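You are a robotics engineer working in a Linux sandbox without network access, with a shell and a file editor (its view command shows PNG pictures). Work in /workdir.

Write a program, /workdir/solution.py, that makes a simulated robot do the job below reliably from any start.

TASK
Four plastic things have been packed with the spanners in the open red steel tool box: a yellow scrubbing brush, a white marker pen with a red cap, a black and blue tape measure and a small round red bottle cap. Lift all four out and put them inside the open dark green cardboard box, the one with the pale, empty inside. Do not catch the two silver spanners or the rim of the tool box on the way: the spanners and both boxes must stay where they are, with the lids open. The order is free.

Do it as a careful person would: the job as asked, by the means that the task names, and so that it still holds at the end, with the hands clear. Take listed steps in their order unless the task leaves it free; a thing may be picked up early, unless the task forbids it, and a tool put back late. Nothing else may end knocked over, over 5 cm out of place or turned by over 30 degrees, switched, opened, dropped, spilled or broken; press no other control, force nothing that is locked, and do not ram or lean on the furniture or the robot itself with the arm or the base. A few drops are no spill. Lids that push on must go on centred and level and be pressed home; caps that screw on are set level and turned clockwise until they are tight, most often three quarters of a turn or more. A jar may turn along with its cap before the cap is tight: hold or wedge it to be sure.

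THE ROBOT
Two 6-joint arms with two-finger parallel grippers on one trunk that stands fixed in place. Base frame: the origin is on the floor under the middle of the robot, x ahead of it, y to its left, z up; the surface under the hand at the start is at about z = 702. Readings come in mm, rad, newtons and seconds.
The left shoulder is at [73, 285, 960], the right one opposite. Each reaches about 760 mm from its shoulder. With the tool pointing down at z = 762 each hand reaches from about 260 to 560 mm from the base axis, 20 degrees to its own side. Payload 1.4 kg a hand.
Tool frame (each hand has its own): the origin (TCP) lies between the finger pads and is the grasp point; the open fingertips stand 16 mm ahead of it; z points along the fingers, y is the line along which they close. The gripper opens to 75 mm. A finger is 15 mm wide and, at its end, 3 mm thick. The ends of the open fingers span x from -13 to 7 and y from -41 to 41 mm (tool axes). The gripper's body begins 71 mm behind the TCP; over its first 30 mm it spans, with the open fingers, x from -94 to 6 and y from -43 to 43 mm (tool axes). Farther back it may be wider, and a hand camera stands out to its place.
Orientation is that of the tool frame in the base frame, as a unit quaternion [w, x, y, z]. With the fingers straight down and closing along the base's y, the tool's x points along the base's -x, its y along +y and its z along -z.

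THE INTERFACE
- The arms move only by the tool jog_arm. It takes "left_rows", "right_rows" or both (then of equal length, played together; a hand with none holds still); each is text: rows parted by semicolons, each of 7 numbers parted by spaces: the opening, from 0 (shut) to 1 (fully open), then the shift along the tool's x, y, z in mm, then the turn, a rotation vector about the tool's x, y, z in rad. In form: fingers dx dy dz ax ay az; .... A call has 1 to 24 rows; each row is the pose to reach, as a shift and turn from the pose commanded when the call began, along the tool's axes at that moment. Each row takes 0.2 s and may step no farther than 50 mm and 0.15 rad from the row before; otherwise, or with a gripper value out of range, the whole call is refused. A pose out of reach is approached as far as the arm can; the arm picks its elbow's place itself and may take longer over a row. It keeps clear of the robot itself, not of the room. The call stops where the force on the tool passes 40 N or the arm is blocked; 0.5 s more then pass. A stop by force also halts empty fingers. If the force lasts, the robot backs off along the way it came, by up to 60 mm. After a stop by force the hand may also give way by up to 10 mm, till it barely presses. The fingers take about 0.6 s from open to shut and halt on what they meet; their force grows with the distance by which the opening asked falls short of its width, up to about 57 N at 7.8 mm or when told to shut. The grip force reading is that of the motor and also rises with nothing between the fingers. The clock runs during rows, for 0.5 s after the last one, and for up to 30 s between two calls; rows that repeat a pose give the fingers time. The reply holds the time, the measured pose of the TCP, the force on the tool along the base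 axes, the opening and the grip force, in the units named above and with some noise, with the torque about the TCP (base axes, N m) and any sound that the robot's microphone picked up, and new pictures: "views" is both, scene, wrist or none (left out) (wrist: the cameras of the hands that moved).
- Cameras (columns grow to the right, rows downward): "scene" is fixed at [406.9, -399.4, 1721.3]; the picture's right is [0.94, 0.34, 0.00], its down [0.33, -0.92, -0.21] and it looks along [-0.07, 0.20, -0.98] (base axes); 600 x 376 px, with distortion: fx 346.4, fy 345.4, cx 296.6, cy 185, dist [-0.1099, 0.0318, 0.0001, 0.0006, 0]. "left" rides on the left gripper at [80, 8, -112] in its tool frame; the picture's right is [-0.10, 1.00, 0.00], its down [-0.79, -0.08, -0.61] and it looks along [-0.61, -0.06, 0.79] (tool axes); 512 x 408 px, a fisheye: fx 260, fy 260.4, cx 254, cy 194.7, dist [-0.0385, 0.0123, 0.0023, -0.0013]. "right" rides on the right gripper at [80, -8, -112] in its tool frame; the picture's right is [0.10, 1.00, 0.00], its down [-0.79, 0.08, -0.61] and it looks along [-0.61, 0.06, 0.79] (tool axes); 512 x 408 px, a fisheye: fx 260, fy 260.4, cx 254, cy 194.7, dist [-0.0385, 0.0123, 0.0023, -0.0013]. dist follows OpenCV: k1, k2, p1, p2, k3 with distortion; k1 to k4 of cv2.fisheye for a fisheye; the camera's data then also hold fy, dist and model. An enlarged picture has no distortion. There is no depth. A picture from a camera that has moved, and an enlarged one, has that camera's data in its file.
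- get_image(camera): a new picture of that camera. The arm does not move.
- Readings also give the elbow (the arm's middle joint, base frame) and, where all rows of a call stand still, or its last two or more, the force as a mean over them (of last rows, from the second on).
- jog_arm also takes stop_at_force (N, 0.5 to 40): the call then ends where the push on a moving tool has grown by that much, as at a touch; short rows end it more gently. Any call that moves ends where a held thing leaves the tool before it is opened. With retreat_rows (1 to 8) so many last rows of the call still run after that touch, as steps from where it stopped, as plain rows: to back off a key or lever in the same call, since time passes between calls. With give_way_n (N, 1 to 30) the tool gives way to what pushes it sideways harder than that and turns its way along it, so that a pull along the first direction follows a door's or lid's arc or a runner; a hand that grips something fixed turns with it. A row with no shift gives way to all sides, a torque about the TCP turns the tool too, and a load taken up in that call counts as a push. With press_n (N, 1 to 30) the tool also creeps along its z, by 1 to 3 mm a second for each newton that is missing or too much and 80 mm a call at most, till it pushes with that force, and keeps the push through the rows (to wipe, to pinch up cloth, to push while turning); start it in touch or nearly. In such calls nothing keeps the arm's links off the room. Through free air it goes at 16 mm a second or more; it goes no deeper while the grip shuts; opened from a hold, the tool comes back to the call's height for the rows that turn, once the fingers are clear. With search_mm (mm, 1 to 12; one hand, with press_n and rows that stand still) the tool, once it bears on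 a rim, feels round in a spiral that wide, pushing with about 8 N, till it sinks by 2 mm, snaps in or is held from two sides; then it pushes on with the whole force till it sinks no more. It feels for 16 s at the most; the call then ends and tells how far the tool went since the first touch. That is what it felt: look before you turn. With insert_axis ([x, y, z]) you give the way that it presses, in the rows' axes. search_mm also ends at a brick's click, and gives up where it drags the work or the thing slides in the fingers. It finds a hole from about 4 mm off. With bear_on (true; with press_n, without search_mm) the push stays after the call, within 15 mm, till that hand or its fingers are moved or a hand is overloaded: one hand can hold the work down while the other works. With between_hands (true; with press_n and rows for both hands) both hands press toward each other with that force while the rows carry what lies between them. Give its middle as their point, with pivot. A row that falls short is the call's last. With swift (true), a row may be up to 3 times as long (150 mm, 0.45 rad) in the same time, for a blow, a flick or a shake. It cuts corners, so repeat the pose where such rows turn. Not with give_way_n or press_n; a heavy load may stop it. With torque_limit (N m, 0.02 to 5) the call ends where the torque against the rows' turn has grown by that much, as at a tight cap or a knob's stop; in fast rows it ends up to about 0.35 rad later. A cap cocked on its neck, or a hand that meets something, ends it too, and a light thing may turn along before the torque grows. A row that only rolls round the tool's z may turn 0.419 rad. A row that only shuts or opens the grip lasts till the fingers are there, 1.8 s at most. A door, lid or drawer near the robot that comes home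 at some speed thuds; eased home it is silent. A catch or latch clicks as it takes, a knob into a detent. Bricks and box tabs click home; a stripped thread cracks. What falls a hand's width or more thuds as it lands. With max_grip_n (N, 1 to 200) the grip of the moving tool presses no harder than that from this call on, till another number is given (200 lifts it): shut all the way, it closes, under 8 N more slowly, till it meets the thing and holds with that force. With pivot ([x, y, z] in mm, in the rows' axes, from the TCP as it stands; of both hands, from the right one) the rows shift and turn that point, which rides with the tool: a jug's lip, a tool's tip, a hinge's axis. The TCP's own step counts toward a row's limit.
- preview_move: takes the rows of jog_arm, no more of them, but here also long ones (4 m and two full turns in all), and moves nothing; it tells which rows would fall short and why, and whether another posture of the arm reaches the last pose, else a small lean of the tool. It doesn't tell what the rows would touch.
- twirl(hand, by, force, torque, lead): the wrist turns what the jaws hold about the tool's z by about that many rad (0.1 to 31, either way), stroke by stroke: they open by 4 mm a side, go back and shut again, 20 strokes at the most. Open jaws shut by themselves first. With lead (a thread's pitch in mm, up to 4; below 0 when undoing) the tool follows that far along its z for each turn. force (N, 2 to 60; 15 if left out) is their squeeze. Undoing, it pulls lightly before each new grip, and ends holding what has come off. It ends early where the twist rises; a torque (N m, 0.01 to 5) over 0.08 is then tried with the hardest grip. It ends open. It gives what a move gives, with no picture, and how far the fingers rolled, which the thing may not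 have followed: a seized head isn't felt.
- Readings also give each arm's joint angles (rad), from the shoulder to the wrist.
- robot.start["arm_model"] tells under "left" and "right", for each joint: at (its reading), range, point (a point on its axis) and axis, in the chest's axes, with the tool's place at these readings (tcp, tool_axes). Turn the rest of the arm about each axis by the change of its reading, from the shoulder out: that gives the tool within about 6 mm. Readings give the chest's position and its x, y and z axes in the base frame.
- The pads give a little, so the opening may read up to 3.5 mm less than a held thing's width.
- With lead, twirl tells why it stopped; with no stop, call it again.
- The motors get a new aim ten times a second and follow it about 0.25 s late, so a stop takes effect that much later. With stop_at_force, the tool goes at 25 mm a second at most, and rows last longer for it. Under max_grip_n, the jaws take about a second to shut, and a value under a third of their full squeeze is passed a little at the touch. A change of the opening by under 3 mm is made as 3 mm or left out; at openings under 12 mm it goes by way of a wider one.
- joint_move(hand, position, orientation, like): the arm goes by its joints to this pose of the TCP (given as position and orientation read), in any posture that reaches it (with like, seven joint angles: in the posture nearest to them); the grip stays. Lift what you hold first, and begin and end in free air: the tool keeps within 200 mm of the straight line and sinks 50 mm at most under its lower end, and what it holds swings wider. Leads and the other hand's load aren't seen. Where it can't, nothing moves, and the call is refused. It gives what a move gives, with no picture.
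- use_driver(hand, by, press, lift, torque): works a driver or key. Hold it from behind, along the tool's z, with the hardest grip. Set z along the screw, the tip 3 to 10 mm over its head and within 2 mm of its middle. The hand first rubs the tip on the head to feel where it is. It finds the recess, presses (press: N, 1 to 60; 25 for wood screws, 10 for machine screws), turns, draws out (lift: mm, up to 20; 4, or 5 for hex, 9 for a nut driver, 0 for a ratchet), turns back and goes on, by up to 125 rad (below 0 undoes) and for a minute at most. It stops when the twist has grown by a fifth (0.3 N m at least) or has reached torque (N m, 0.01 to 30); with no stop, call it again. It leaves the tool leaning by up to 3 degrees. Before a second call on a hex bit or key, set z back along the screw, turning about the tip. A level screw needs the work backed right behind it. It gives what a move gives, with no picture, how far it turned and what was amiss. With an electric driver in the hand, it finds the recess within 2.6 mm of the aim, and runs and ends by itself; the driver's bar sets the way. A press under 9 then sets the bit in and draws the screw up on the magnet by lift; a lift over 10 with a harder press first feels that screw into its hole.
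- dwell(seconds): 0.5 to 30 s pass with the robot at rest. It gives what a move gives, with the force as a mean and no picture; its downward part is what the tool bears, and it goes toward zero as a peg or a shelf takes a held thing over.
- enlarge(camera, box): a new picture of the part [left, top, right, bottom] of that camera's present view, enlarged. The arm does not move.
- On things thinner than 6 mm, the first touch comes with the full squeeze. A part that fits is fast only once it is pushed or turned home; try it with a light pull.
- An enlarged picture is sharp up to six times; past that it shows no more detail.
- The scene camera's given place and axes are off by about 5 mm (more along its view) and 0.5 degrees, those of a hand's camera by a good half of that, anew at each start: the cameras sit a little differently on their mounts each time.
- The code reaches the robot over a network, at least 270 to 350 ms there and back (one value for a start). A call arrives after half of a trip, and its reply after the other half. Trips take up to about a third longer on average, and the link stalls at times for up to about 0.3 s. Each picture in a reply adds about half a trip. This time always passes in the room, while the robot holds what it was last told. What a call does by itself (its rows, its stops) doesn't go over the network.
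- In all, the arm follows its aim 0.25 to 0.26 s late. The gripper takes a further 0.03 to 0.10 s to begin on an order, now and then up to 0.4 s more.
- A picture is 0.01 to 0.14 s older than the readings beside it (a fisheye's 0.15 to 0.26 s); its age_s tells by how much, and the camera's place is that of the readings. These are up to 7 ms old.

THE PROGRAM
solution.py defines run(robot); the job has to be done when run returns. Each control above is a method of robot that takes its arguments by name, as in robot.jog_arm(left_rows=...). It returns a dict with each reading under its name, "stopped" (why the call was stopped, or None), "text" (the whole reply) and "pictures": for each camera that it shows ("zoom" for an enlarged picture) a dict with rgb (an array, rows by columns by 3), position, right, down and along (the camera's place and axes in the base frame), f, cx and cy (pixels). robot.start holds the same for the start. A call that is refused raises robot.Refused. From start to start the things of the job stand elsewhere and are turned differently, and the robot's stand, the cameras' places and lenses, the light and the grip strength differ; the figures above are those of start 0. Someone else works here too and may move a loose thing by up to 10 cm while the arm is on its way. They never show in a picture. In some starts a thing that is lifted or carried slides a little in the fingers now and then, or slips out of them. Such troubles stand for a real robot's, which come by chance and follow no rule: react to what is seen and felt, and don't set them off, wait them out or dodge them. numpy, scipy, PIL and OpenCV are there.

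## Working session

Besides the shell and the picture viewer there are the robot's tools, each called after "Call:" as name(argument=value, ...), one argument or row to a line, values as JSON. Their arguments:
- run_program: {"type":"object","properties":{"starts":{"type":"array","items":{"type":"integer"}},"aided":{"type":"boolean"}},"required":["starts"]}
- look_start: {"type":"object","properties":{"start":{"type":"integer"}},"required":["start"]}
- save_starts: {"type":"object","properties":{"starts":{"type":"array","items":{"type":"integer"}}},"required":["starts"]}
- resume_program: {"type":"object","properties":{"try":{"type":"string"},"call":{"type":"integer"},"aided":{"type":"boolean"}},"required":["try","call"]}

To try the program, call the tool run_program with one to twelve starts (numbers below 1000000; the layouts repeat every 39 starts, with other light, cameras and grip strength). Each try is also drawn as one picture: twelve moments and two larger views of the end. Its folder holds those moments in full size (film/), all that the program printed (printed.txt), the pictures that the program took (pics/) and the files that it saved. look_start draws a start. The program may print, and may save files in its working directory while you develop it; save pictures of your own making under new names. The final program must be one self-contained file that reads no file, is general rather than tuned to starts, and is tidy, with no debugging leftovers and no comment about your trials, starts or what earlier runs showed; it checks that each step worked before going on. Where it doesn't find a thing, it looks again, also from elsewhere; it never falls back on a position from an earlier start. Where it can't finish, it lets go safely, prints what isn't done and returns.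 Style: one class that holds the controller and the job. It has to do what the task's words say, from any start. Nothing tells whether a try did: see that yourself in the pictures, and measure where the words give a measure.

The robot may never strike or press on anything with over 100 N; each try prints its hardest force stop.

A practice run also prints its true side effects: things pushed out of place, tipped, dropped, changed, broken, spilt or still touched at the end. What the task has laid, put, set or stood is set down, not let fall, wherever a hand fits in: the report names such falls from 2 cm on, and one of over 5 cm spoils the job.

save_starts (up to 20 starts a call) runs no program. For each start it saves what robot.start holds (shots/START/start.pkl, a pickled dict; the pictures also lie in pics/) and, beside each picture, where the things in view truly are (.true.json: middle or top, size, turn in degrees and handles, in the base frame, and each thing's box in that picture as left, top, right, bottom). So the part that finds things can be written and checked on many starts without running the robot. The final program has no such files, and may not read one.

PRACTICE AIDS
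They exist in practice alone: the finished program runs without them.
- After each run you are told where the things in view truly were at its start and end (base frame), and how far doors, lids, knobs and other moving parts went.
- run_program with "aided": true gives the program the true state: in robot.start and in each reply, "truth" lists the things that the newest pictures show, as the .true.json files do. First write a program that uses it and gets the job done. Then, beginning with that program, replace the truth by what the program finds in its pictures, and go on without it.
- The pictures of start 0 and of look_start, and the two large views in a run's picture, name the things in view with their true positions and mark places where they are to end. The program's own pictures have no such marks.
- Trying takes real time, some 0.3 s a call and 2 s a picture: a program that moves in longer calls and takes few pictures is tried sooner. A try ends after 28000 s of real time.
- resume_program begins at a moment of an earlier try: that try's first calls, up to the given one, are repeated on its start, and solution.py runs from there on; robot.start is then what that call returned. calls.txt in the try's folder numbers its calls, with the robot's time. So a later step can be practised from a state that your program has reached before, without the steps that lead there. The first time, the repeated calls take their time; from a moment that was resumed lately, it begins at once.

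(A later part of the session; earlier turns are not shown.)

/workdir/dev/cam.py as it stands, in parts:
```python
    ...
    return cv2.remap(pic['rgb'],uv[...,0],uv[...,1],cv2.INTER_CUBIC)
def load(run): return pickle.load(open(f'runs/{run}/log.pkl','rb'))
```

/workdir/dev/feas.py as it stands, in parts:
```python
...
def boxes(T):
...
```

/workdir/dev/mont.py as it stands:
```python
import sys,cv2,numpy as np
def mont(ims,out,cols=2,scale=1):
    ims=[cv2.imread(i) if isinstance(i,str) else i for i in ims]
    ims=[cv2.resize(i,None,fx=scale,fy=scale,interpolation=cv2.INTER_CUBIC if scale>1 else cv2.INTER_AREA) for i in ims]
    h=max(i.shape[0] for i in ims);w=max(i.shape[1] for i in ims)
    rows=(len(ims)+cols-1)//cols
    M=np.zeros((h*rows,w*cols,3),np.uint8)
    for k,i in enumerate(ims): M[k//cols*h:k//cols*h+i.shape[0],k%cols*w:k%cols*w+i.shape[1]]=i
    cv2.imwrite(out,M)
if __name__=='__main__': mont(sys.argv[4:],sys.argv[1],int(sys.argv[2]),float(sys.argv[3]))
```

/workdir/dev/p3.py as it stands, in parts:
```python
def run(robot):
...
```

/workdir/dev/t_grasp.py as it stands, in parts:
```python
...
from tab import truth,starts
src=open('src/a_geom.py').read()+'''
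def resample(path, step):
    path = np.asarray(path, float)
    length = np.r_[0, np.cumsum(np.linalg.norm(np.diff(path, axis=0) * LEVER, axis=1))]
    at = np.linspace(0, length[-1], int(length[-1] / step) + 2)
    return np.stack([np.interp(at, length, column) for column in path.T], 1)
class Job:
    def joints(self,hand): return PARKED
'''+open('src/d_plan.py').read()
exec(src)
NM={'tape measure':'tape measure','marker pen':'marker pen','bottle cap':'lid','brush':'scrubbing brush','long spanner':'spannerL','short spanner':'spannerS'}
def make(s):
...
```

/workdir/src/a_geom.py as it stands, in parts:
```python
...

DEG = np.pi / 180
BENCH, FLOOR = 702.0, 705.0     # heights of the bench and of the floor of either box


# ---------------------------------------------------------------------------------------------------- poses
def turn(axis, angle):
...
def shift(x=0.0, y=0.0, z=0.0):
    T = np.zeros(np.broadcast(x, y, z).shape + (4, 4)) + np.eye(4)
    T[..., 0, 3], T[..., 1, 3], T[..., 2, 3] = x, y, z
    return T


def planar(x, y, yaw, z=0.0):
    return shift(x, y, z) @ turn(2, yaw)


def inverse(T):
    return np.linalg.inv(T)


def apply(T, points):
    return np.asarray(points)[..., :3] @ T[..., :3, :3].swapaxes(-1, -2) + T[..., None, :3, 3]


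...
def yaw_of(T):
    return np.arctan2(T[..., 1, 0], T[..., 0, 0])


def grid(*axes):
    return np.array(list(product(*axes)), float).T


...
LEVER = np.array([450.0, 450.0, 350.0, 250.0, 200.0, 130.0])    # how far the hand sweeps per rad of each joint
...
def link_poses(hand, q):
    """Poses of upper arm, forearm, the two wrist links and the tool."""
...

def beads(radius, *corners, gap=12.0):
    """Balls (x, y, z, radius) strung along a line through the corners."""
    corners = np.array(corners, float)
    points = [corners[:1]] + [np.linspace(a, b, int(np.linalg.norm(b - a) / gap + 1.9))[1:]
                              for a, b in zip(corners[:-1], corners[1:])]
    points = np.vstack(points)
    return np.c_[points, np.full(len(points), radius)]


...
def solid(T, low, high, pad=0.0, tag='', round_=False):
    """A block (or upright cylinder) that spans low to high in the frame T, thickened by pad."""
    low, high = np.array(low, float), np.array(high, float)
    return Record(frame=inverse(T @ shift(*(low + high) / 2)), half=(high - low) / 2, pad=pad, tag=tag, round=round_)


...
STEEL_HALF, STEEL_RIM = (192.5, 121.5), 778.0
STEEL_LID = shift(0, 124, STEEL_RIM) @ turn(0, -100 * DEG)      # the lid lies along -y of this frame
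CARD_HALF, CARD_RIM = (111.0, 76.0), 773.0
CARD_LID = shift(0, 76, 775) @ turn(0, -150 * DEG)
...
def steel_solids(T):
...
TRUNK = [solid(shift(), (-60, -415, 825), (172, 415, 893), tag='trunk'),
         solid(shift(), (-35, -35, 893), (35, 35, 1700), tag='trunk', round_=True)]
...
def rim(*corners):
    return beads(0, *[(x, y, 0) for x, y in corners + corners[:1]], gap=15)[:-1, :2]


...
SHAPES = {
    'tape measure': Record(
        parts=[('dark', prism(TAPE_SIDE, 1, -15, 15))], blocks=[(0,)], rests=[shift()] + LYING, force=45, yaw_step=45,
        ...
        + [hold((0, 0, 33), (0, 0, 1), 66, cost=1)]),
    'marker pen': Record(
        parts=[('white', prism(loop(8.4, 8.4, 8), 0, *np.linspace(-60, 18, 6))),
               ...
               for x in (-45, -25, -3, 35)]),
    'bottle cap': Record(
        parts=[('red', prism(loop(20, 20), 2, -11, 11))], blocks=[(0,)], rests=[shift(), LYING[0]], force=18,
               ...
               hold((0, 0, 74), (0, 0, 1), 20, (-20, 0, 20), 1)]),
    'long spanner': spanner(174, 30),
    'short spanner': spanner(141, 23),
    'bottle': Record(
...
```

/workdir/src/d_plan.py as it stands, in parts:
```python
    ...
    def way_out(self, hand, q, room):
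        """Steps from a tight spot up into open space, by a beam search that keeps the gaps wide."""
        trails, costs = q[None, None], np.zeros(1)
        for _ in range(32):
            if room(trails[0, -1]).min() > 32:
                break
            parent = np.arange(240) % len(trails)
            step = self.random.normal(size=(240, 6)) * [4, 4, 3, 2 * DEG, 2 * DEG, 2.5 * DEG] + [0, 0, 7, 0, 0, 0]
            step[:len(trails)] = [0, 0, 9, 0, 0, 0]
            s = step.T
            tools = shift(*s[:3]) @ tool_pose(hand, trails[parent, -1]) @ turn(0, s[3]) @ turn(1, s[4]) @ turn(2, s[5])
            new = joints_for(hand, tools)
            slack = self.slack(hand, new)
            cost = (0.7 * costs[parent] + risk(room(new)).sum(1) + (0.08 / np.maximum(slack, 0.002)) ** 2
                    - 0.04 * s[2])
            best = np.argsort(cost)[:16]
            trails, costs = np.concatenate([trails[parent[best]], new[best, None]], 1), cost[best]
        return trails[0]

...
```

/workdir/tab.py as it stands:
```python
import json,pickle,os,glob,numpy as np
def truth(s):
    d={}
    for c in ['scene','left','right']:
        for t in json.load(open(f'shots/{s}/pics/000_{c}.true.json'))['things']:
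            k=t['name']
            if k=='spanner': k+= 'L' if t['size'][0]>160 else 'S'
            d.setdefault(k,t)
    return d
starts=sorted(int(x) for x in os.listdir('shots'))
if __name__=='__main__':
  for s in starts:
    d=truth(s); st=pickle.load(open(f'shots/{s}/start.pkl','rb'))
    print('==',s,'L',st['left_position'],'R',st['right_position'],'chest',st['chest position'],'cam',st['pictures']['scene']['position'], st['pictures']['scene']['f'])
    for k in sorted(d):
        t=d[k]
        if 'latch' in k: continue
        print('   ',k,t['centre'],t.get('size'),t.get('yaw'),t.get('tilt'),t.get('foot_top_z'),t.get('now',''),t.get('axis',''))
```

```bash
cd /workdir && python - <<'E'
s=open('src/a_geom.py').read()
s=s.replace('''def beads(radius''','''def resample(path, step):
    """The same path through joint space, in even steps."""
    path = np.asarray(path, float)
    length = np.r_[0, np.cumsum(np.linalg.norm(np.diff(path, axis=0) * LEVER, axis=1))]
    at = np.linspace(0, length[-1], int(length[-1] / step) + 2)
    return np.stack([np.interp(at, length, column) for column in path.T], 1)


def beads(radius''')
s=s.replace('''of the floor of either box
''','''of the floor of either box
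RANDOM = np.random.default_rng(0)
''')
open('src/a_geom.py','w').write(s)
s=open('src/d_plan.py').read().replace('self.random','RANDOM'); open('src/d_plan.py','w').write(s)
E
cat > src/b_see.py <<'E'


# ------------------------------------------------------------------------------------------------- pictures

def view_of(picture):
    pose = shift(*picture['position'])
    pose[:3, :3] = Rotation.from_matrix(np.transpose([picture[k] for k in ('right', 'down', 'along')])).as_matrix()
    return Record(rgb=np.asarray(picture['rgb'], np.float32), pose=pose, lens=picture, edges={})


def pixels(view, points):
    """Where the points show in the picture; those that the lens can't see come out far off it."""
    x, y, z = np.moveaxis((points - view.pose[:3, 3]) @ view.pose[:3, :3], -1, 0)
    lens, k = view.lens, view.lens.get('dist')
    radius = np.hypot(x, y) + 1e-9
    angle = np.arctan2(radius, z)
    if lens.get('model') == 'fisheye':
        scale = angle * np.polyval([*k[::-1], 1], angle ** 2) / radius
        u, v = x * scale, y * scale
    else:
        u, v = x / np.maximum(z, 1), y / np.maximum(z, 1)
        if k is not None:
            r2 = u * u + v * v
            scale = np.polyval([k[4], k[1], k[0], 1], r2) + 2 * k[2] * v + 2 * k[3] * u
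            u, v = u * scale + k[3] * r2, v * scale + k[2] * r2
    uv = np.stack([lens['cx'] + lens['f'] * u, lens['cy'] + lens.get('fy', lens['f']) * v], -1)
    return np.where(angle[..., None] < 1.03, uv, -99).astype(np.float32)


def framed(view, uv, margin=2):
    return ((uv > margin) & (uv < np.array(view.rgb.shape[1::-1]) - 1 - margin)).all(-1)


def lookup(image, uv):
    return cv2.remap(image, np.asarray(uv, np.float32), None, cv2.INTER_LINEAR)


def blur(image, sigma):
    return cv2.GaussianBlur(image, (0, 0), sigma)


def hidden(eye, points, solids, margin=0.0):
    """Which of the points lie behind or in a solid, seen from the eye."""
    rays = (points - eye).reshape(-1, 3).T.astype(np.float32)
    result = np.zeros(rays.shape[1], bool)
    for s in solids:
        start, half = apply(s.frame, [eye]).T.astype(np.float32), np.float32(s.half + s.pad + margin)[:, None]
        if (np.abs(start) < half).all():
            continue
        rate = 1 / (s.frame[:3, :3].astype(np.float32) @ rays + 1e-6)
        a, b = (-half - start) * rate, (half - start) * rate
        result |= np.maximum(np.minimum(a, b).max(0), 0) < np.minimum(np.maximum(a, b).min(0), 1)
    return result.reshape(points.shape[:-1])


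def climb(score, guesses, spread, rounds=12, count=96):
    """Random search from the guesses with shrinking steps: the best parameters and their score."""
    guesses = np.atleast_2d(np.array(guesses, float))
    values = score(guesses)
    for i in range(rounds):
        best = np.argsort(-values)[:max(12 - i, 3)]
        trials = guesses[np.resize(best, count)] + RANDOM.normal(size=(count, len(spread))) * spread * 0.75 ** i
        guesses, values = np.vstack([guesses[best], trials]), np.r_[values[best], score(trials)]
    return guesses[values.argmax()], values.max()


def peaks(image, count, radius):
    """Columns and rows of the highest local maxima."""
    rows, columns = np.nonzero((image >= cv2.dilate(image, np.ones((2 * radius + 1,) * 2))) & (image > 0))
    best = np.argsort(-image[rows, columns])[:count]
    return np.c_[columns[best], rows[best]]


def plane(low, high, level, step):
    """A level grid of points; its columns run along x, its rows along y."""
    x, y = np.meshgrid(np.arange(low[0], high[0], step), np.arange(low[1], high[1], step))
    return np.stack([x, y, np.full_like(x, level)], -1).astype(float)


# ---------------------------------------------------------------------------------------------- finding edges

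def edge_field(rgb, sigma):
    """Structure tensor of the picture's log colours: tells how strong an edge is in any direction."""
    smooth = blur(np.log(rgb + 14), sigma) * (sigma + 0.6)
    gx, gy = cv2.Sobel(smooth, -1, 1, 0, scale=1 / 8), cv2.Sobel(smooth, -1, 0, 1, scale=1 / 8)
    return np.stack([(a * b).mean(-1) for a, b in ((gx, gx), (gx, gy), (gy, gy))], -1)


def edge_strength(field, tx, ty, faint=0.05):
    """From -1 to 1: how clearly an edge runs in the direction (tx, ty)."""
    xx, xy, yy = np.moveaxis(field, -1, 0)
    across = np.sqrt(np.maximum(xx * ty * ty - 2 * xy * tx * ty + yy * tx * tx, 0))
    along = np.sqrt(np.maximum(xx + yy - across ** 2, 0))
    return (across - 2 * np.minimum(along, across * 0.6)) / (across + faint)


def wire(*lines, gap=14.0):
    """Points along the lines, each with a second point a little farther on."""
    pairs = []
    for line in lines:
        for a, b in zip(np.array(line[:-1], float), np.array(line[1:], float)):
            length = np.linalg.norm(b - a)
            count = int(length / gap) + 1
            at = (np.arange(count) + 0.5) / count
            pairs.append([a + np.outer(t, b - a) for t in (at, at + 1 / length)])
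    return np.concatenate(pairs, 1)


def edge_match(view, poses, edges, sigma=1.0, faint=0.05):
    """For each pose and each point of the wire, how well it lies on an edge of the picture."""
    if sigma not in view.edges:
        view.edges[sigma] = edge_field(view.rgb, sigma)
    uv, ahead = pixels(view, apply(poses, edges[0])), pixels(view, apply(poses, edges[1]))
    tangent = (ahead - uv) / (np.linalg.norm(ahead - uv, axis=-1, keepdims=True) + 1e-6)
    return edge_strength(lookup(view.edges[sigma], uv), tangent[..., 0], tangent[..., 1], faint)


def frame_of(x, y, z):
    return np.array([(-x, -y, z), (x, -y, z), (x, y, z), (-x, y, z), (-x, -y, z)], float)


def fill(x, y, z):
    return grid(np.linspace(-x, x, 7), np.linspace(-y, y, 5), (z,)).T


def red_share(rgb):
    return np.clip((rgb[..., 0] / (rgb[..., 1] + 3) - 1.15) * 5, -0.3, 1)


def pale_share(rgb):
    bright = rgb.mean(-1) / np.percentile(rgb.mean(-1), 80)
    return np.clip(np.minimum((bright - 0.45) * 5, (1.4 - rgb.max(-1) / (rgb.min(-1) + 5)) * 6), -1, 1)


BOXES = {
    'steel': Record(
        half=STEEL_HALF, rim=STEEL_RIM, solids=steel_solids, colour=red_share,
        edges=wire(frame_of(192.5, 121.5, STEEL_RIM), frame_of(189.5, 118.5, STEEL_RIM), frame_of(190, 119, FLOOR),
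                   apply(STEEL_LID, frame_of(194, 124, 0) - [0, 123, 0])[::-1][1:], gap=22),
        inside=np.vstack([fill(165, 100, 740), apply(STEEL_LID, fill(165, 95, 13) - [0, 123, 0])])),
    'card': Record(
        half=CARD_HALF, rim=CARD_RIM, solids=card_solids, colour=pale_share,
        edges=wire(frame_of(111, 76, CARD_RIM), frame_of(107, 74.5, FLOOR),
                   apply(CARD_LID, [(-111, 0, 0), (-111, -153, 0), (111, -153, 0), (111, 0, 0)]),
                   apply(CARD_LID, [(-111, -153, -64), (111, -153, -64)])),
        inside=np.vstack([fill(85, 55, 745), apply(CARD_LID, fill(95, 30, 0) - [0, 45, 0])])),
}


def box_guesses(view, box):
    """Poses (x, y, yaw) at which the picture shows something like the box's rim."""
    points = plane((120, -800), (1000, 640), box.rim, 4.0)
    flat = lookup(view.rgb, pixels(view, points))
    field, colour = edge_field(flat, 1.0), lookup(box.colour(view.rgb), pixels(view, points))
    size = int(np.hypot(*box.half) / 4) + 2
    guesses = []
    for yaw in np.arange(0, 180, 4) * DEG:
        corners = np.int32((apply(turn(2, yaw), frame_of(*box.half, 0))[:, :2] / 4 + size) * 16)
        kernels = np.zeros((3, 2 * size + 1, 2 * size + 1), np.float32)
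        for i in range(4):
            cv2.line(kernels[i % 2], corners[i], corners[i + 1], 1, shift=4)
        cv2.fillConvexPoly(kernels[2], corners, 1, shift=4)
        c, s = np.float32([np.cos(yaw), np.sin(yaw)])
        layers = edge_strength(field, c, s), edge_strength(field, -s, c), 0.5 * colour
        score = sum(cv2.filter2D(layer, -1, k / k.sum()) for layer, k in zip(layers, kernels))
        guesses += [(*points[row, column, :2], yaw + flip) for column, row in peaks(score, 8, 2) for flip in (0, np.pi)]
    return np.array(guesses)


def fit_box(view, box, guesses, spread, sigma, blockers=None):
    """The box's pose by its edges and its colour, and how clearly the edges show (0 to 1)."""
    edges, colour = box.edges, box.colour(view.rgb)
    if blockers is not None:
        T = planar(*guesses[0])
        points = apply(T, edges[0])
        eye = view.pose[:3, 3]
        nearer = points + 9 * (eye - points) / np.linalg.norm(eye - points, axis=1, keepdims=True)
        edges = edges[:, framed(view, pixels(view, points)) & ~hidden(eye, nearer, blockers + box.solids(T), -0.5)]
        if edges.shape[1] < 12:
            return T, 0.0

    def score(p):
        poses = planar(*p.T)
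        tint = lookup(colour, pixels(view, apply(poses, box.inside))).mean(1) if blockers is None else 0
        return edge_match(view, poses, edges, sigma).mean(1) + 0.3 * tint

    T = planar(*climb(score, guesses, np.array([1, 1, 0.4 * DEG]) * spread)[0])
    return T, edge_match(view, T[None], edges, sigma).mean()
E
cat > dev/lib.py <<'E'
import sys,time,pickle,glob,os; sys.path.insert(0,'dev'); sys.path.insert(0,'.')
from tab import truth,starts
from mont import mont
for f in ['a_geom','b_see','c_find']:
    if os.path.exists(f'src/{f}.py'): exec(compile(open(f'src/{f}.py').read(),f'src/{f}.py','exec'))
np.set_printoptions(precision=1,suppress=True,linewidth=170)
NM={'tape measure':'tape measure','marker pen':'marker pen','bottle cap':'lid','brush':'scrubbing brush','long spanner':'spannerL','short spanner':'spannerS'}
P=lambda t:planar(t['centre'][0],t['centre'][1],t['yaw']*DEG)
def start(s): return pickle.load(open(f'shots/{s}/start.pkl','rb'))
def load(run): return pickle.load(open(f'runs/{run}/log.pkl','rb'))
def xyy(T): return np.r_[T[:2,3],yaw_of(T)]
def diff(A,B): return np.r_[A[:2,3]-B[:2,3],((yaw_of(A)-yaw_of(B))/DEG+180)%360-180]
def show(view,clouds,sc=1.5,gam=0.75,label=''):
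    im=cv2.resize(view.rgb[:,:,::-1],None,fx=sc,fy=sc,interpolation=cv2.INTER_CUBIC); im=(255*(np.clip(im,0,255)/255.)**gam).astype(np.uint8)
    for c in clouds:
        for u in (pixels(view,c)+0.5)*sc-0.5: cv2.circle(im,np.int32(np.clip(u,-999,9999)*16),12,(255,255,0),-1,cv2.LINE_AA,4)
    cv2.putText(im,str(label),(3,14),0,0.5,(0,255,255),1)
    return im
E
cat > dev/t_box.py <<'E'
from lib import *
out={}
for s in starts:
    v=view_of(start(s)['pictures']['scene']);T=truth(s);t=time.time();r=[]
    for k,n in (('steel','red tool box'),('card','green brake pad box')):
        B=BOXES[k];A,q=fit_box(v,B,box_guesses(v,B),4,1.0);A,q2=fit_box(v,B,[xyy(A)],2,0.7,[])
        r+=[diff(A,P(T[n])),round(float(q),2),round(float(q2),2)];out[s,k]=A
    print(s,*r,r[3]-r[0],f'{time.time()-t:.1f}',flush=True)
pickle.dump(out,open('v/boxes.pkl','wb'))
E
python dev/t_box.py
```

```text
0 [1.5 6.5 0.5] 0.61 0.64 [ 5.1  6.6 -0.4] 0.45 0.46 [ 3.7  0.1 -0.9] 11.0
1 [ 9.4 -3.8  0.3] 0.48 0.46 [ 105.8 -221.5  131.6] 0.18 0.17 [  96.5 -217.7  131.3] 10.8
2 [-6.4 -0.1  0.7] 0.68 0.71 [193.2 754.   -0.4] 0.16 0.2 [199.6 754.   -1. ] 10.8
3 [1.6 6.8 0.4] 0.64 0.64 [   4.  -145.  -179.9] 0.29 0.28 [   2.5 -151.8 -180.3] 10.9
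4 [-10.2   3.4  -0.5] 0.69 0.69 [-11.2  -0.4  -0.8] 0.43 0.48 [-1.  -3.8 -0.3] 10.6
5 [ -6.6 -17.9   0.2] 0.63 0.64 [ -5.  -13.3   0.4] 0.48 0.49 [1.6 4.6 0.2] 10.5
6 [9.2 3.9 0.6] 0.72 0.74 [9.5 1.7 0.6] 0.27 0.35 [ 0.3 -2.2 -0. ] 10.9
7 [-4.3  0.4  0. ] 0.64 0.66 [-9.  -7.2  0.2] 0.35 0.35 [-4.7 -7.6  0.1] 10.4
8 [-8.2 -0.3 -0.8] 0.59 0.61 [ -6.7 -10.5  -0.9] 0.38 0.44 [  1.5 -10.2  -0.1] 10.4
9 [ 9.9 -7.4  0. ] 0.63 0.63 [-963.7  744.4   33.3] 0.28 0.23 [-973.6  751.8   33.2] 10.6
10 [ -0.3 -13.1   0.1] 0.63 0.64 [128.1 -87.5 179.9] 0.33 0.33 [128.5 -74.5 179.9] 10.6
11 [ 6.2 -1.7  0.6] 0.46 0.49 [7.6 1.7 0. ] 0.34 0.38 [ 1.4  3.4 -0.6] 10.4
12 [-4.5 -0.6 -0. ] 0.65 0.64 [-7.  -2.2 -0. ] 0.37 0.39 [-2.5 -1.6 -0. ] 11.0
13 [3.8 8.  0.2] 0.7 0.69 [-21.6 -76.3   3.4] 0.21 0.23 [-25.4 -84.3   3.3] 11.3
14 [4.8 3.6 0.1] 0.49 0.52 [ 6.1  3.6 -0.2] 0.35 0.43 [ 1.3 -0.  -0.3] 11.9
15 [ 0.7 -5.6  0.4] 0.67 0.68 [ 2.3 -5.8  0.9] 0.49 0.57 [ 1.6 -0.2  0.4] 10.5
17 [-0.8  4.4 -0.4] 0.53 0.62 [-4.   2.7 -1.2] 0.39 0.42 [-3.2 -1.7 -0.8] 10.8
18 [-1.2 -6.7  0.7] 0.5 0.52 [-151.4 -197.3  -88.1] 0.18 0.18 [-150.2 -190.6  -88.8] 10.9
19 [-2.3  6.8  0.3] 0.57 0.61 [ 4.6 -5.3  0.2] 0.34 0.32 [  6.8 -12.1  -0.1] 11.1
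20 [-8.5 10.4 -0.1] 0.64 0.67 [-12.9   8.3  -0.2] 0.36 0.36 [-4.3 -2.  -0.1] 10.5
21 [1.7 8.1 0.4] 0.63 0.65 [-97.6 675.  -64.9] 0.22 0.19 [-99.4 666.9 -65.3] 10.9
22 [-2.3 17.2 -0.2] 0.62 0.62 [-89.2 673.7 -27.9] 0.23 0.18 [-86.9 656.5 -27.7] 11.5
23 [ 9.1  6.9 -0.4] 0.47 0.45 [ 6.9 11.7 -0.5] 0.45 0.47 [-2.3  4.8 -0.1] 11.0
24 [-4.   0.1  0.2] 0.7 0.72 [-6.9 -8.1  1.7] 0.35 0.32 [-2.9 -8.2  1.6] 10.7
25 [4.6 4.8 0.2] 0.6 0.65 [4.7 4.1 0.7] 0.4 0.49 [ 0.1 -0.6  0.5] 11.3
26 [-1.4 -0.8 -0.2] 0.51 0.49 [-91.6 611.2 161.2] 0.2 0.19 [-90.2 611.9 161.3] 11.0
27 [-5.1  7.3  0. ] 0.68 0.68 [-8.3 10.2  0.1] 0.4 0.4 [-3.2  2.9  0. ] 10.9
28 [11.9 31.4 -0.5] 0.42 0.45 [ 9.1 13.3 -0.9] 0.34 0.43 [ -2.9 -18.1  -0.4] 10.7
29 [ 0.  -4.4  0.4] 0.59 0.6 [-4.2 -5.2  0.4] 0.39 0.37 [-4.2 -0.7  0. ] 10.6
30 [ 7.2  6.6 -0.3] 0.56 0.64 [ 6.3  6.7 -0.9] 0.36 0.38 [-0.9  0.2 -0.5] 10.8
31 [1.5 3.5 0.5] 0.56 0.61 [4.4 2.9 0.4] 0.41 0.41 [ 2.9 -0.6 -0.1] 10.6
32 [7.3 5.2 0.1] 0.61 0.63 [ 3.5  6.  -0.5] 0.44 0.44 [-3.9  0.9 -0.6] 10.8
33 [ 6.8  4.  -0.8] 0.37 0.45 [-0.9  5.7 -0.9] 0.37 0.44 [-7.7  1.7 -0.1] 11.0
34 [-2.1 -0.8  0.5] 0.67 0.63 [ 0.6  4.6 -0. ] 0.36 0.38 [ 2.7  5.4 -0.5] 11.0
35 [  0.9 -10.5   0.5] 0.61 0.61 [ -0.6 -10.4   0.2] 0.41 0.42 [-1.5  0.2 -0.2] 10.3
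36 [ 4.6 23.4  0.2] 0.43 0.43 [6.  2.2 0.1] 0.33 0.32 [  1.4 -21.2  -0.2] 10.5
37 [ 4.7 -3.1  0.2] 0.48 0.5 [-217.7 -224.3  169.5] 0.25 0.22 [-222.4 -221.3  169.3] 10.9
38 [-2.1 -1.3  0.1] 0.58 0.59 [-2.7  4.9  1. ] 0.32 0.37 [-0.6  6.1  0.9] 10.6
55 [-5.7 -7.1  0.7] 0.57 0.6 [-6.  -6.7 -0.3] 0.35 0.36 [-0.3  0.5 -1. ] 10.6
```

```bash
cd /workdir && cat > dev/t_box2.py <<'E'
from lib import *
out=pickle.load(open('v/boxes.pkl','rb'));ims=[]
for s in map(int,sys.argv[1:]):
    v=view_of(start(s)['pictures']['scene']);T=truth(s)
    im=show(v,[apply(out[s,k],BOXES[k].edges[0]) for k in BOXES],2.5,label=s)
    c=pixels(v,np.array([(np.array(T['red tool box']['centre'])+T['green brake pad box']['centre'])/2]))[0]*2.5
    x,y=np.clip(c-[330,260],0,np.array(im.shape[1::-1])-[660,520]).astype(int);ims.append(im[y:y+520,x:x+660])
mont(ims,'v/a.png',3)
import cProfile
cProfile.run("g=box_guesses(v,BOXES['card']);fit_box(v,BOXES['card'],g,4,1.0)",'/tmp/p')
import pstats;pstats.Stats('/tmp/p').sort_stats('tottime').print_stats(5)
E
python dev/t_box2.py 28 36 3 10 8 37 | tail -12
```

```text
   Ordered by: internal time
   List reduced from 156 to 5 due to restriction <5>

   ncalls  tottime  percall  cumtime  percall filename:lineno(function)
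      135    4.797    0.036    4.797    0.036 {filter2D}
      104    0.171    0.002    0.180    0.002 src/b_see.py:89(edge_strength)
      203    0.159    0.001    0.159    0.001 {method 'reduce' of 'numpy.ufunc' objects}
       43    0.123    0.003    0.152    0.004 src/b_see.py:11(pixels)
       86    0.034    0.000    0.035    0.000 src/a_geom.py:48(apply)
```

View /workdir/v/a.png

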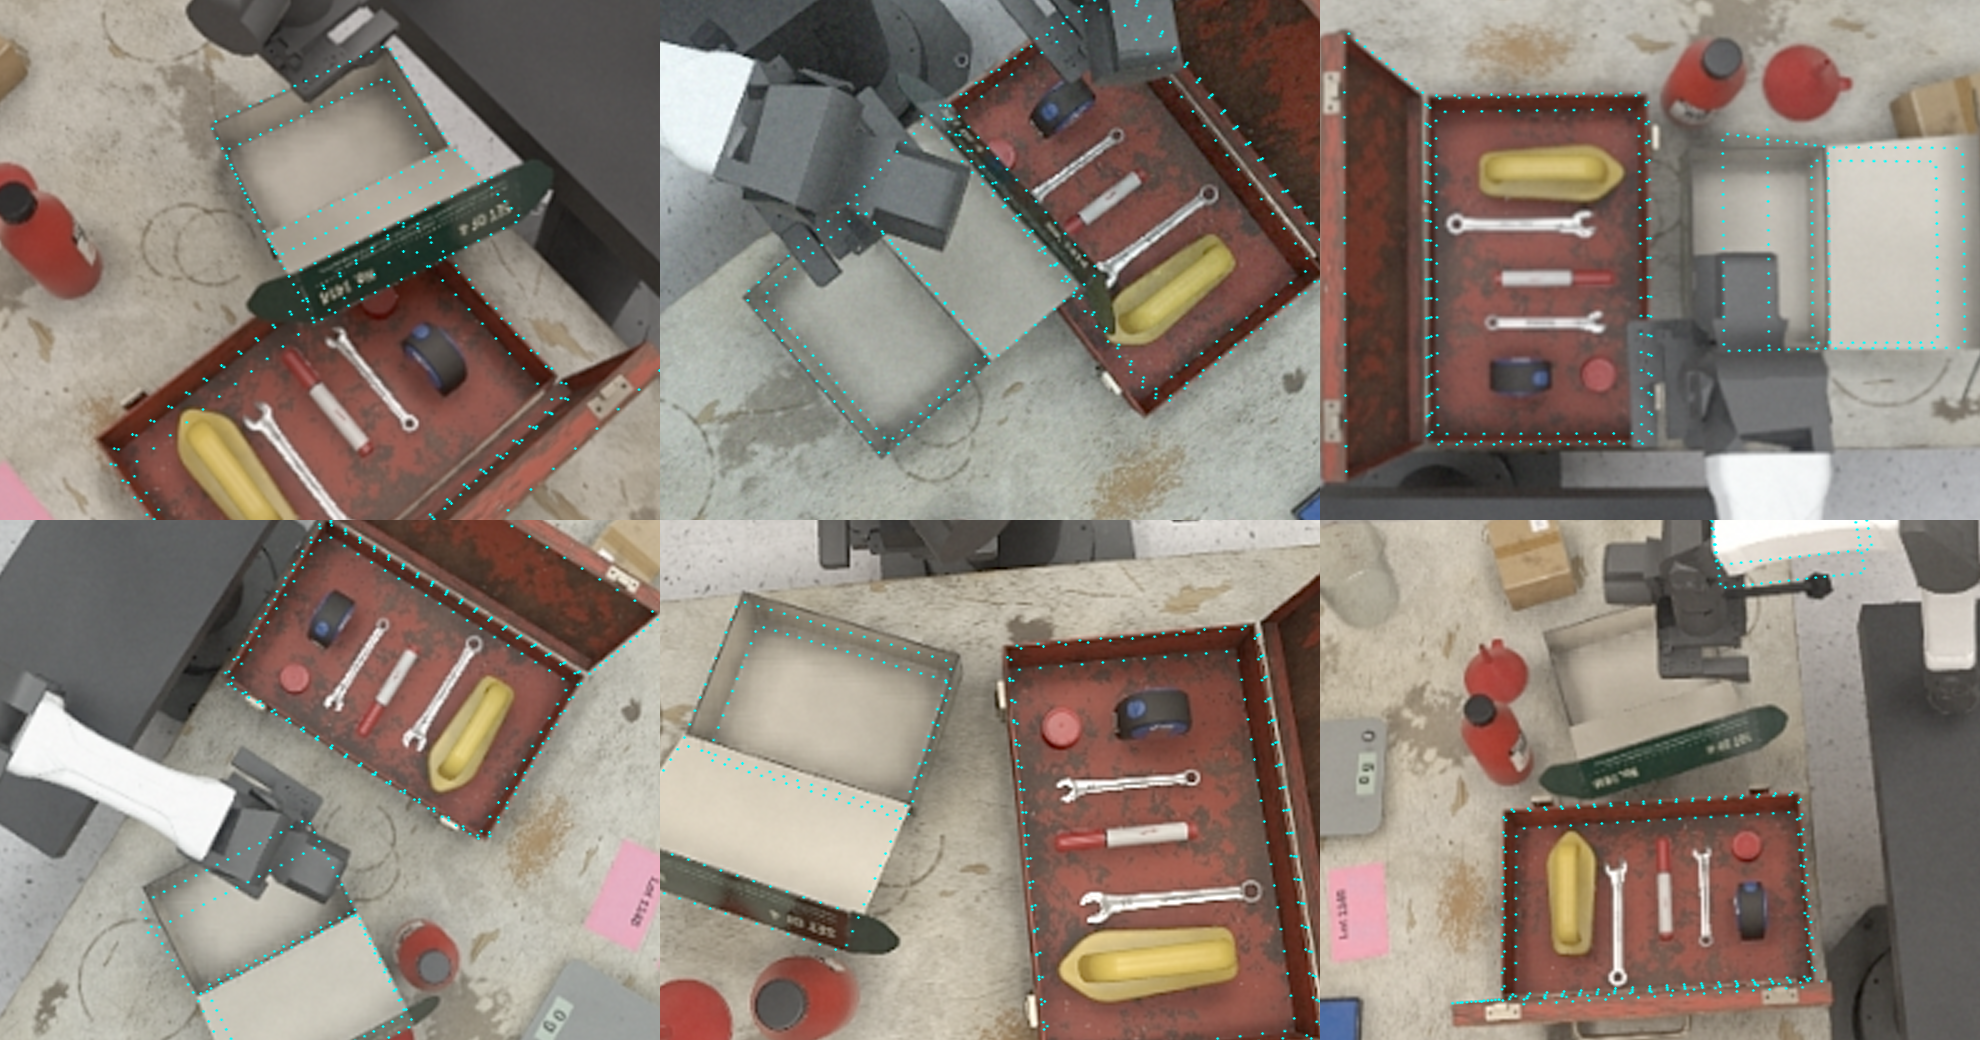

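```bash
cd /workdir && python - <<'E'
s=open('src/b_see.py').read()
s=s[:s.index('def peaks(')].replace(', edges={}','')
s+='''def sheet_of(view, frame, half, step, blockers=()):
    """The picture as it falls on the plane z = 0 of the frame, and which of it is in plain sight."""
    x, y = np.meshgrid(np.arange(-half[0], half[0], step), np.arange(-half[1], half[1], step))
    points = apply(frame, np.stack([x, y, 0 * x], -1))
    eye, uv = view.pose[:3, 3], pixels(view, points)
    shrink = step * view.lens['f'] / np.linalg.norm(eye - frame[:3, 3])
    seen = framed(view, uv) & (lookup(view.rgb, uv).max(-1) > 3)
    covered = np.float32(hidden(eye, points[::2, ::2], blockers, 1.5))
    seen &= cv2.resize(covered, x.shape[::-1]) < 0.3
    return Record(rgb=lookup(blur(view.rgb, max(0.4 * shrink, 0.5)), uv), seen=np.float32(seen), points=points,
                  frame=frame, half=np.array(half), step=step, eye=apply(inverse(frame), [eye])[0], clues={})


def onto(sheet, poses, points):
    """Where the points of a model fall on the sheet, as columns and rows."""
    p = apply(inverse(sheet.frame) @ poses, points) - sheet.eye
    return (sheet.eye[:2] + p[..., :2] * sheet.eye[2] / np.maximum(-p[..., 2:], 12) + sheet.half) / sheet.step


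# ----------------------------------------------------------------------- clues: what each pixel looks like

def local_mean(sheet, image, reach):
    return blur(image * sheet.seen, reach / sheet.step) / (blur(sheet.seen, reach / sheet.step) + 1e-4)


def clue(sheet, kind):
    """From -1 to 1 for each pixel of the sheet: does it look like this kind of surface? 0 where it is hidden."""
    if kind not in sheet.clues:
        r, g, b = np.moveaxis(np.log(sheet.rgb + 8), -1, 0)
        if kind == 'ruddy':
            value = (r - g - 0.2) * 8
        elif kind == 'relief':
            value = (g - local_mean(sheet, g, 2.5 * sheet.step + 2)) * 8
        elif kind == 'plain':
            grain = np.abs(g - local_mean(sheet, g, 1.2 * sheet.step))
            value = np.minimum(1 - local_mean(sheet, np.minimum(grain / np.median(grain[sheet.seen > 0]), 3), 4),
                               np.minimum((0.3 - np.abs(r - b)) * 8, (g - np.median(g[sheet.seen > 0]) + 0.8) * 3))
        sheet.clues[kind] = np.float32(np.clip(value, -1, 1)) * sheet.seen
    return sheet.clues[kind]


# -------------------------------------------------------------------------------- fitting models to a sheet

def paint(shape, spots, corner, size):
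    """The model's tones on a canvas. A part with four corners is a face that shows from one side only."""
    canvas = np.zeros((size[1], size[0], len(shape.clues)), np.float32)
    spots, first = np.int32((spots - corner) * 16), 0
    for tone, points in shape.parts:
        spot, first = spots[first:first + len(points)], first + len(points)
        if len(spot) > 4 or cv2.contourArea(spot, True) > 0:
            cv2.fillConvexPoly(canvas, cv2.convexHull(spot), tone, shift=4)
    return canvas


def scorer(sheet, shape):
    """A function that tells for each pose how well the model's tones agree with the clues (in square mm)."""
    clues = np.dstack([clue(sheet, kind) for kind in shape.clues])
    corners, size = np.vstack([points for _, points in shape.parts]), np.array(sheet.seen.shape[::-1])

    def score(poses):
        spots = onto(sheet, poses, corners)
        low, high = np.clip(spots.min(1), 0, size - 1).astype(int), np.clip(spots.max(1) + 2, 1, size).astype(int)
        return sheet.step ** 2 * np.array([np.vdot(paint(shape, s, a, b - a), clues[a[1]:b[1], a[0]:b[0]])
                                           for s, a, b in zip(spots, low, high)])
    return score


def search(sheet, shape, rest, yaw_step, cell, reach):
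    """Poses (x, y, yaw in the sheet's frame) worth trying for the model, which stands at rest in that frame."""
    clues = np.dstack([clue(sheet, kind) for kind in shape.clues])
    corners = np.vstack([points for _, points in shape.parts])
    n, pad = int(cell / sheet.step / 2), int(reach / sheet.step)
    padded = np.pad(clues, ((pad, pad + 2 * n), (pad, pad + 2 * n), (0, 0)))
    found = []
    for row, column in product(*[range(n, size + n - 1, 2 * n) for size in sheet.seen.shape]):
        window = padded[row - n:row + n + 2 * pad, column - n:column + n + 2 * pad]
        if (window > 0).sum() < 10:
            continue
        middle = np.array([column, row])
        for yaw in np.arange(0, 360, yaw_step) * DEG:
            T = sheet.frame @ planar(*(middle * sheet.step - sheet.half), yaw) @ rest
            spots = onto(sheet, T, corners)
            low = np.clip(spots.min(0) - middle, -pad, pad - 2).astype(int) + pad
            high = np.clip(spots.max(0) - middle + 2, 1 - pad, pad).astype(int) + pad
            canvas = paint(shape, spots, middle - pad + low, high - low)
            part = window[low[1]:high[1] + 2 * n, low[0]:high[0] + 2 * n]
            _, value, _, at = cv2.minMaxLoc(cv2.matchTemplate(part, canvas, cv2.TM_CCORR))
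            found.append((value, *((middle - n + at) * sheet.step - sheet.half), yaw))
    return np.array(sorted(found, reverse=True)[:40]).reshape(-1, 4)[:, 1:]


def slide(sheet, shape, T, spread, guesses=((0, 0, 0),), rest=np.eye(4), rounds=10):
    """The best fitting pose that a level shift and turn of T gives, and its score."""
    score = scorer(sheet, shape)
    size = np.abs(np.vstack([points for _, points in shape.parts])[:, :2]).max()

    def poses(p):
        return shift(*T[:3, 3]) @ planar(*p.T) @ shift(*-T[:3, 3]) @ T @ rest

    best, value = climb(lambda p: score(poses(p)), guesses, spread * np.array([1, 1, 1.3 / size]), rounds, 48)
    return poses(best), value


def face(T, tone, back, x, y):
    """A flat face that looks along the z of T, and its other side."""
    corners = apply(T, [(x[0], y[0], 0), (x[1], y[0], 0), (x[1], y[1], 0), (x[0], y[1], 0)])
    return [(tone, corners)] + ([(back, corners[::-1])] if back else [])


def block(T, low, high):
    return apply(T, grid(*zip(low, high)).T)


GREEN, SHADED = (-1.5, 0), (-0.7, 0.1)
STEEL = Record(clues=('ruddy',), parts=[(1, block(shift(), (-192.5, -121.5, 702), (192.5, 121.5, STEEL_RIM))),
                                        (1, block(STEEL_LID, (-194, -247, 0), (194, 1, 26)))])
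CARD = Record(clues=('relief', 'plain'), parts=(
    face(shift(z=CARD_RIM), SHADED, None, (-111, 111), (-76, 76))
    + face(shift(z=FLOOR), (0, 0.2), None, (-107, 107), (-74.5, 74.5))
    + [part for i, (a, b) in enumerate(((111, 76), (76, 111)) * 2)
       for part in face(turn(2, i * np.pi / 2) @ shift(y=-b) @ turn(0, np.pi / 2), GREEN, None, (-a, a), (702, 773))]
    + face(CARD_LID @ turn(1, np.pi), (0.7, 0.2), GREEN, (-111, 111), (-153, 0))
    + face(CARD_LID @ shift(y=-153) @ turn(0, np.pi / 2), GREEN, (0, 0), (-145, 145), (-64, 0))))
'''
open('src/b_see.py','w').write(s)
E
cat > dev/t_box.py <<'E'
from lib import *
out={}
def armsolids(st):
    S=[]
    for h in HANDS:
        upper, fore, _, _, tool = link_poses(h, np.array(st[h+'_joint angles'])[[0,1,3,4,5,6]])
        S+=[solid(upper, (0, 0, 0), (0, 0, 264), 50), solid(fore, (0, 0, 50), (265, 0, 50), 50),solid(tool, (-95, -60, -250), (10, 60, 16), 15), solid(tool, (0, 0, -122), (90, 0, -122), 25)]
    return S
for s in starts:
    st=start(s);v=view_of(st['pictures']['scene']);T=truth(s);t=time.time();r=[];B=armsolids(st)+TRUNK
    for k,n,M in (('steel','red tool box',STEEL),('card','green brake pad box',CARD)):
        F=shift(560,-80,775);sh=sheet_of(v,F,(460,690),6.,B)
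        G=search(sh,M,shift(z=-775),8,230,330)
        sh=sheet_of(v,F,(460,690),3.,B)
        A,q=slide(sh,M,F,5,G,shift(z=-775))
        r+=[diff(A,P(T[n])),round(float(q))];out[s,k]=A;B=B+steel_solids(A)[4:]
    print(s,*r,r[2]-r[0],f'{time.time()-t:.1f}',flush=True)
pickle.dump(out,open('v/boxes.pkl','wb'))
E
python dev/t_box.py
```

```text
0 [ 2.8 -3.6  2.7] 117063 [8.3 4.1 0.6] 14866 [ 5.6  7.7 -2. ] 35.5
1 [11.7 -3.  -0.2] 55741 [ 357.3  314.5 -159.3] 8697 [ 345.6  317.5 -159.1] 34.1
2 [-8.3 -5.8  1.4] 133564 [103.1 548.6  -0.4] 4577 [111.4 554.4  -1.9] 33.2
3 [-1.8  4.   0.1] 97687 [ 5.   6.1 -0. ] 12032 [ 6.8  2.1 -0.1] 30.5
4 [-10.    4.4  -0.1] 159897 [-9.1 -0.  -0.6] 20118 [ 0.9 -4.4 -0.5] 34.9
5 [61.5 60.8 87.2] 124415 [ -3.1 -12.5  -0.6] 17211 [-64.6 -73.3 -87.8] 34.3
6 [8.  2.1 0.4] 135892 [11.7  0.3  1.1] 8598 [ 3.7 -1.8  0.7] 35.5
7 [-2.7 -0.5 -0.2] 122084 [-7.4 -5.3 -0.4] 12929 [-4.7 -4.8 -0.2] 36.0
8 [-6.7 -1.3 -0.9] 151993 [-6.8 -8.  -1.3] 21274 [-0.2 -6.7 -0.3] 35.5
9 [ 2.6 -8.   0.2] 109803 [-1165.1   -57.1   122.4] 5212 [-1167.6   -49.1   122.3] 34.7
10 [ -0.8 -12.6  -0.2] 110832 [  2.6 -10.6  -0.1] 12170 [3.4 1.9 0.1] 33.9
11 [ 4.8 -2.9  0.9] 75445 [-1.9 11.  -6.4] 8138 [-6.8 13.9 -7.3] 33.3
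12 [-5.7 -4.4 -0.5] 95628 [-6.5 -3.9 -0.6] 12053 [-0.9  0.5 -0.1] 33.4
13 [5.7 8.3 0.8] 141876 [ 7.4  7.  -1.1] 9198 [ 1.7 -1.3 -1.9] 30.3
14 [6.9 1.7 0.2] 79175 [ 8.1  5.6 -0.7] 16992 [ 1.2  3.9 -0.9] 26.9
15 [-1.6 -6.2  0. ] 144891 [ 3.1 -6.8 -0.1] 20961 [ 4.6 -0.6 -0.1] 30.8
17 [-2.1  1.8  0.3] 81156 [-2.3  0.9 -1. ] 17003 [-0.2 -0.9 -1.3] 29.8
Still running in the background as job /tmp/bash_jobs.1000/2ccfa3cad63a (pid 2007).
```

```bash
cd /workdir && kill -- -$(cat /tmp/bash_jobs.1000/2ccfa3cad63a/pid); python - <<'E'
import numpy as np,cv2,time,scipy.fft as F,os
print(cv2.getNumThreads(),os.cpu_count(),len(os.sched_getaffinity(0)))
a=np.random.rand(110,110).astype('f');b=np.random.rand(72,72).astype('f')
def T(f,n=20):
    t=time.time();[f() for _ in range(n)];return round((time.time()-t)/n*1e3,2)
for nt in (None,1):
    if nt: cv2.setNumThreads(nt)
    print(T(lambda:cv2.matchTemplate(a,b,cv2.TM_CCORR)),T(lambda:cv2.matchTemplate(np.dstack([a,a]),np.dstack([b,b]),cv2.TM_CCORR)),T(lambda:F.irfft2(F.rfft2(a,(120,120))*F.rfft2(b,(120,120)))),T(lambda:cv2.GaussianBlur(a,(0,0),3)),T(lambda:cv2.matchTemplate(a[:45,:45],b[:25,:25],cv2.TM_CCOEFF_NORMED)))
cv2.ipp.setUseIPP(False);print(T(lambda:cv2.matchTemplate(a,b,cv2.TM_CCORR)),T(lambda:cv2.matchTemplate(a[:45,:45],b[:25,:25],cv2.TM_CCOEFF_NORMED)))
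E
sed -i 's/^for s in starts:/for s in list(map(int,sys.argv[1:])) or starts:/' dev/t_box.py; timeout 100 python -m cProfile -s tottime dev/t_box.py 5 | head -16
```

```text
2 2 2
7.32 14.72 0.71 0.19 3.3
7.28 14.4 0.61 0.2 2.98
0.66 0.19
5 [-91.7  38.8 -32.1] 126601 [ -2.9 -12.3  -0.7] 17181 [ 88.8 -51.1  31.4] 33.3
         922570 function calls (906344 primitive calls) in 35.067 seconds

   Ordered by: internal time

   ncalls  tottime  percall  cumtime  percall filename:lineno(function)
     3105   30.401    0.010   30.401    0.010 {matchTemplate}
        2    0.641    0.320   32.950   16.475 b_see.py:134(search)
     3127    0.187    0.000    0.660    0.000 b_see.py:80(onto)
     3169    0.183    0.000    0.350    0.000 _linalg.py:557(inv)
     4145    0.180    0.000    0.531    0.000 b_see.py:110(paint)
    15734    0.158    0.000    0.158    0.000 {fillConvexPoly}
    88/85    0.139    0.002    0.149    0.002 {built-in method _imp.create_dynamic}
      488    0.132    0.000    0.132    0.000 {built-in method marshal.loads}
     3105    0.131    0.000    0.131    0.000 {minMaxLoc}
     3205    0.113    0.000    0.125    0.000 a_geom.py:48(apply)
```

```bash
cd /workdir && python - <<'E'
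s=open('src/a_geom.py').read()
s=s.replace('''DEG = np.pi''','''cv2.ipp.setUseIPP(False)        # OpenCV's own template matching is far quicker on small pictures

DEG = np.pi''')
open('src/a_geom.py','w').write(s)
E
cat > /tmp/t.py <<'E'
import sys; sys.path.insert(0,'dev')
from lib import *
ims=[]
for s in (5,0,28,2):
    v=view_of(start(s)['pictures']['scene']);T=truth(s)
    F=shift(520,-80,775);sh=sheet_of(v,F,(380,500),3.,TRUNK)
    A,q=slide(sh,STEEL,P(T['red tool box']),5);print(s,diff(A,P(T['red tool box'])),q)
    ims+=[sh.rgb[:,:,::-1].astype(np.uint8)]+[np.dstack([clue(sh,k)*127+128]*3).astype(np.uint8) for k in ('ruddy','relief','plain')]
mont(ims,'v/a.png',8)
E
python /tmp/t.py
```

```text
5 [ -4.5 -16.2   0. ] 176969.31
0 [1.4 6.  0.2] 103661.33
28 [12.7 10.4 -0.3] 70294.086
2 [-5.  -1.9 -0.1] 146407.64
```

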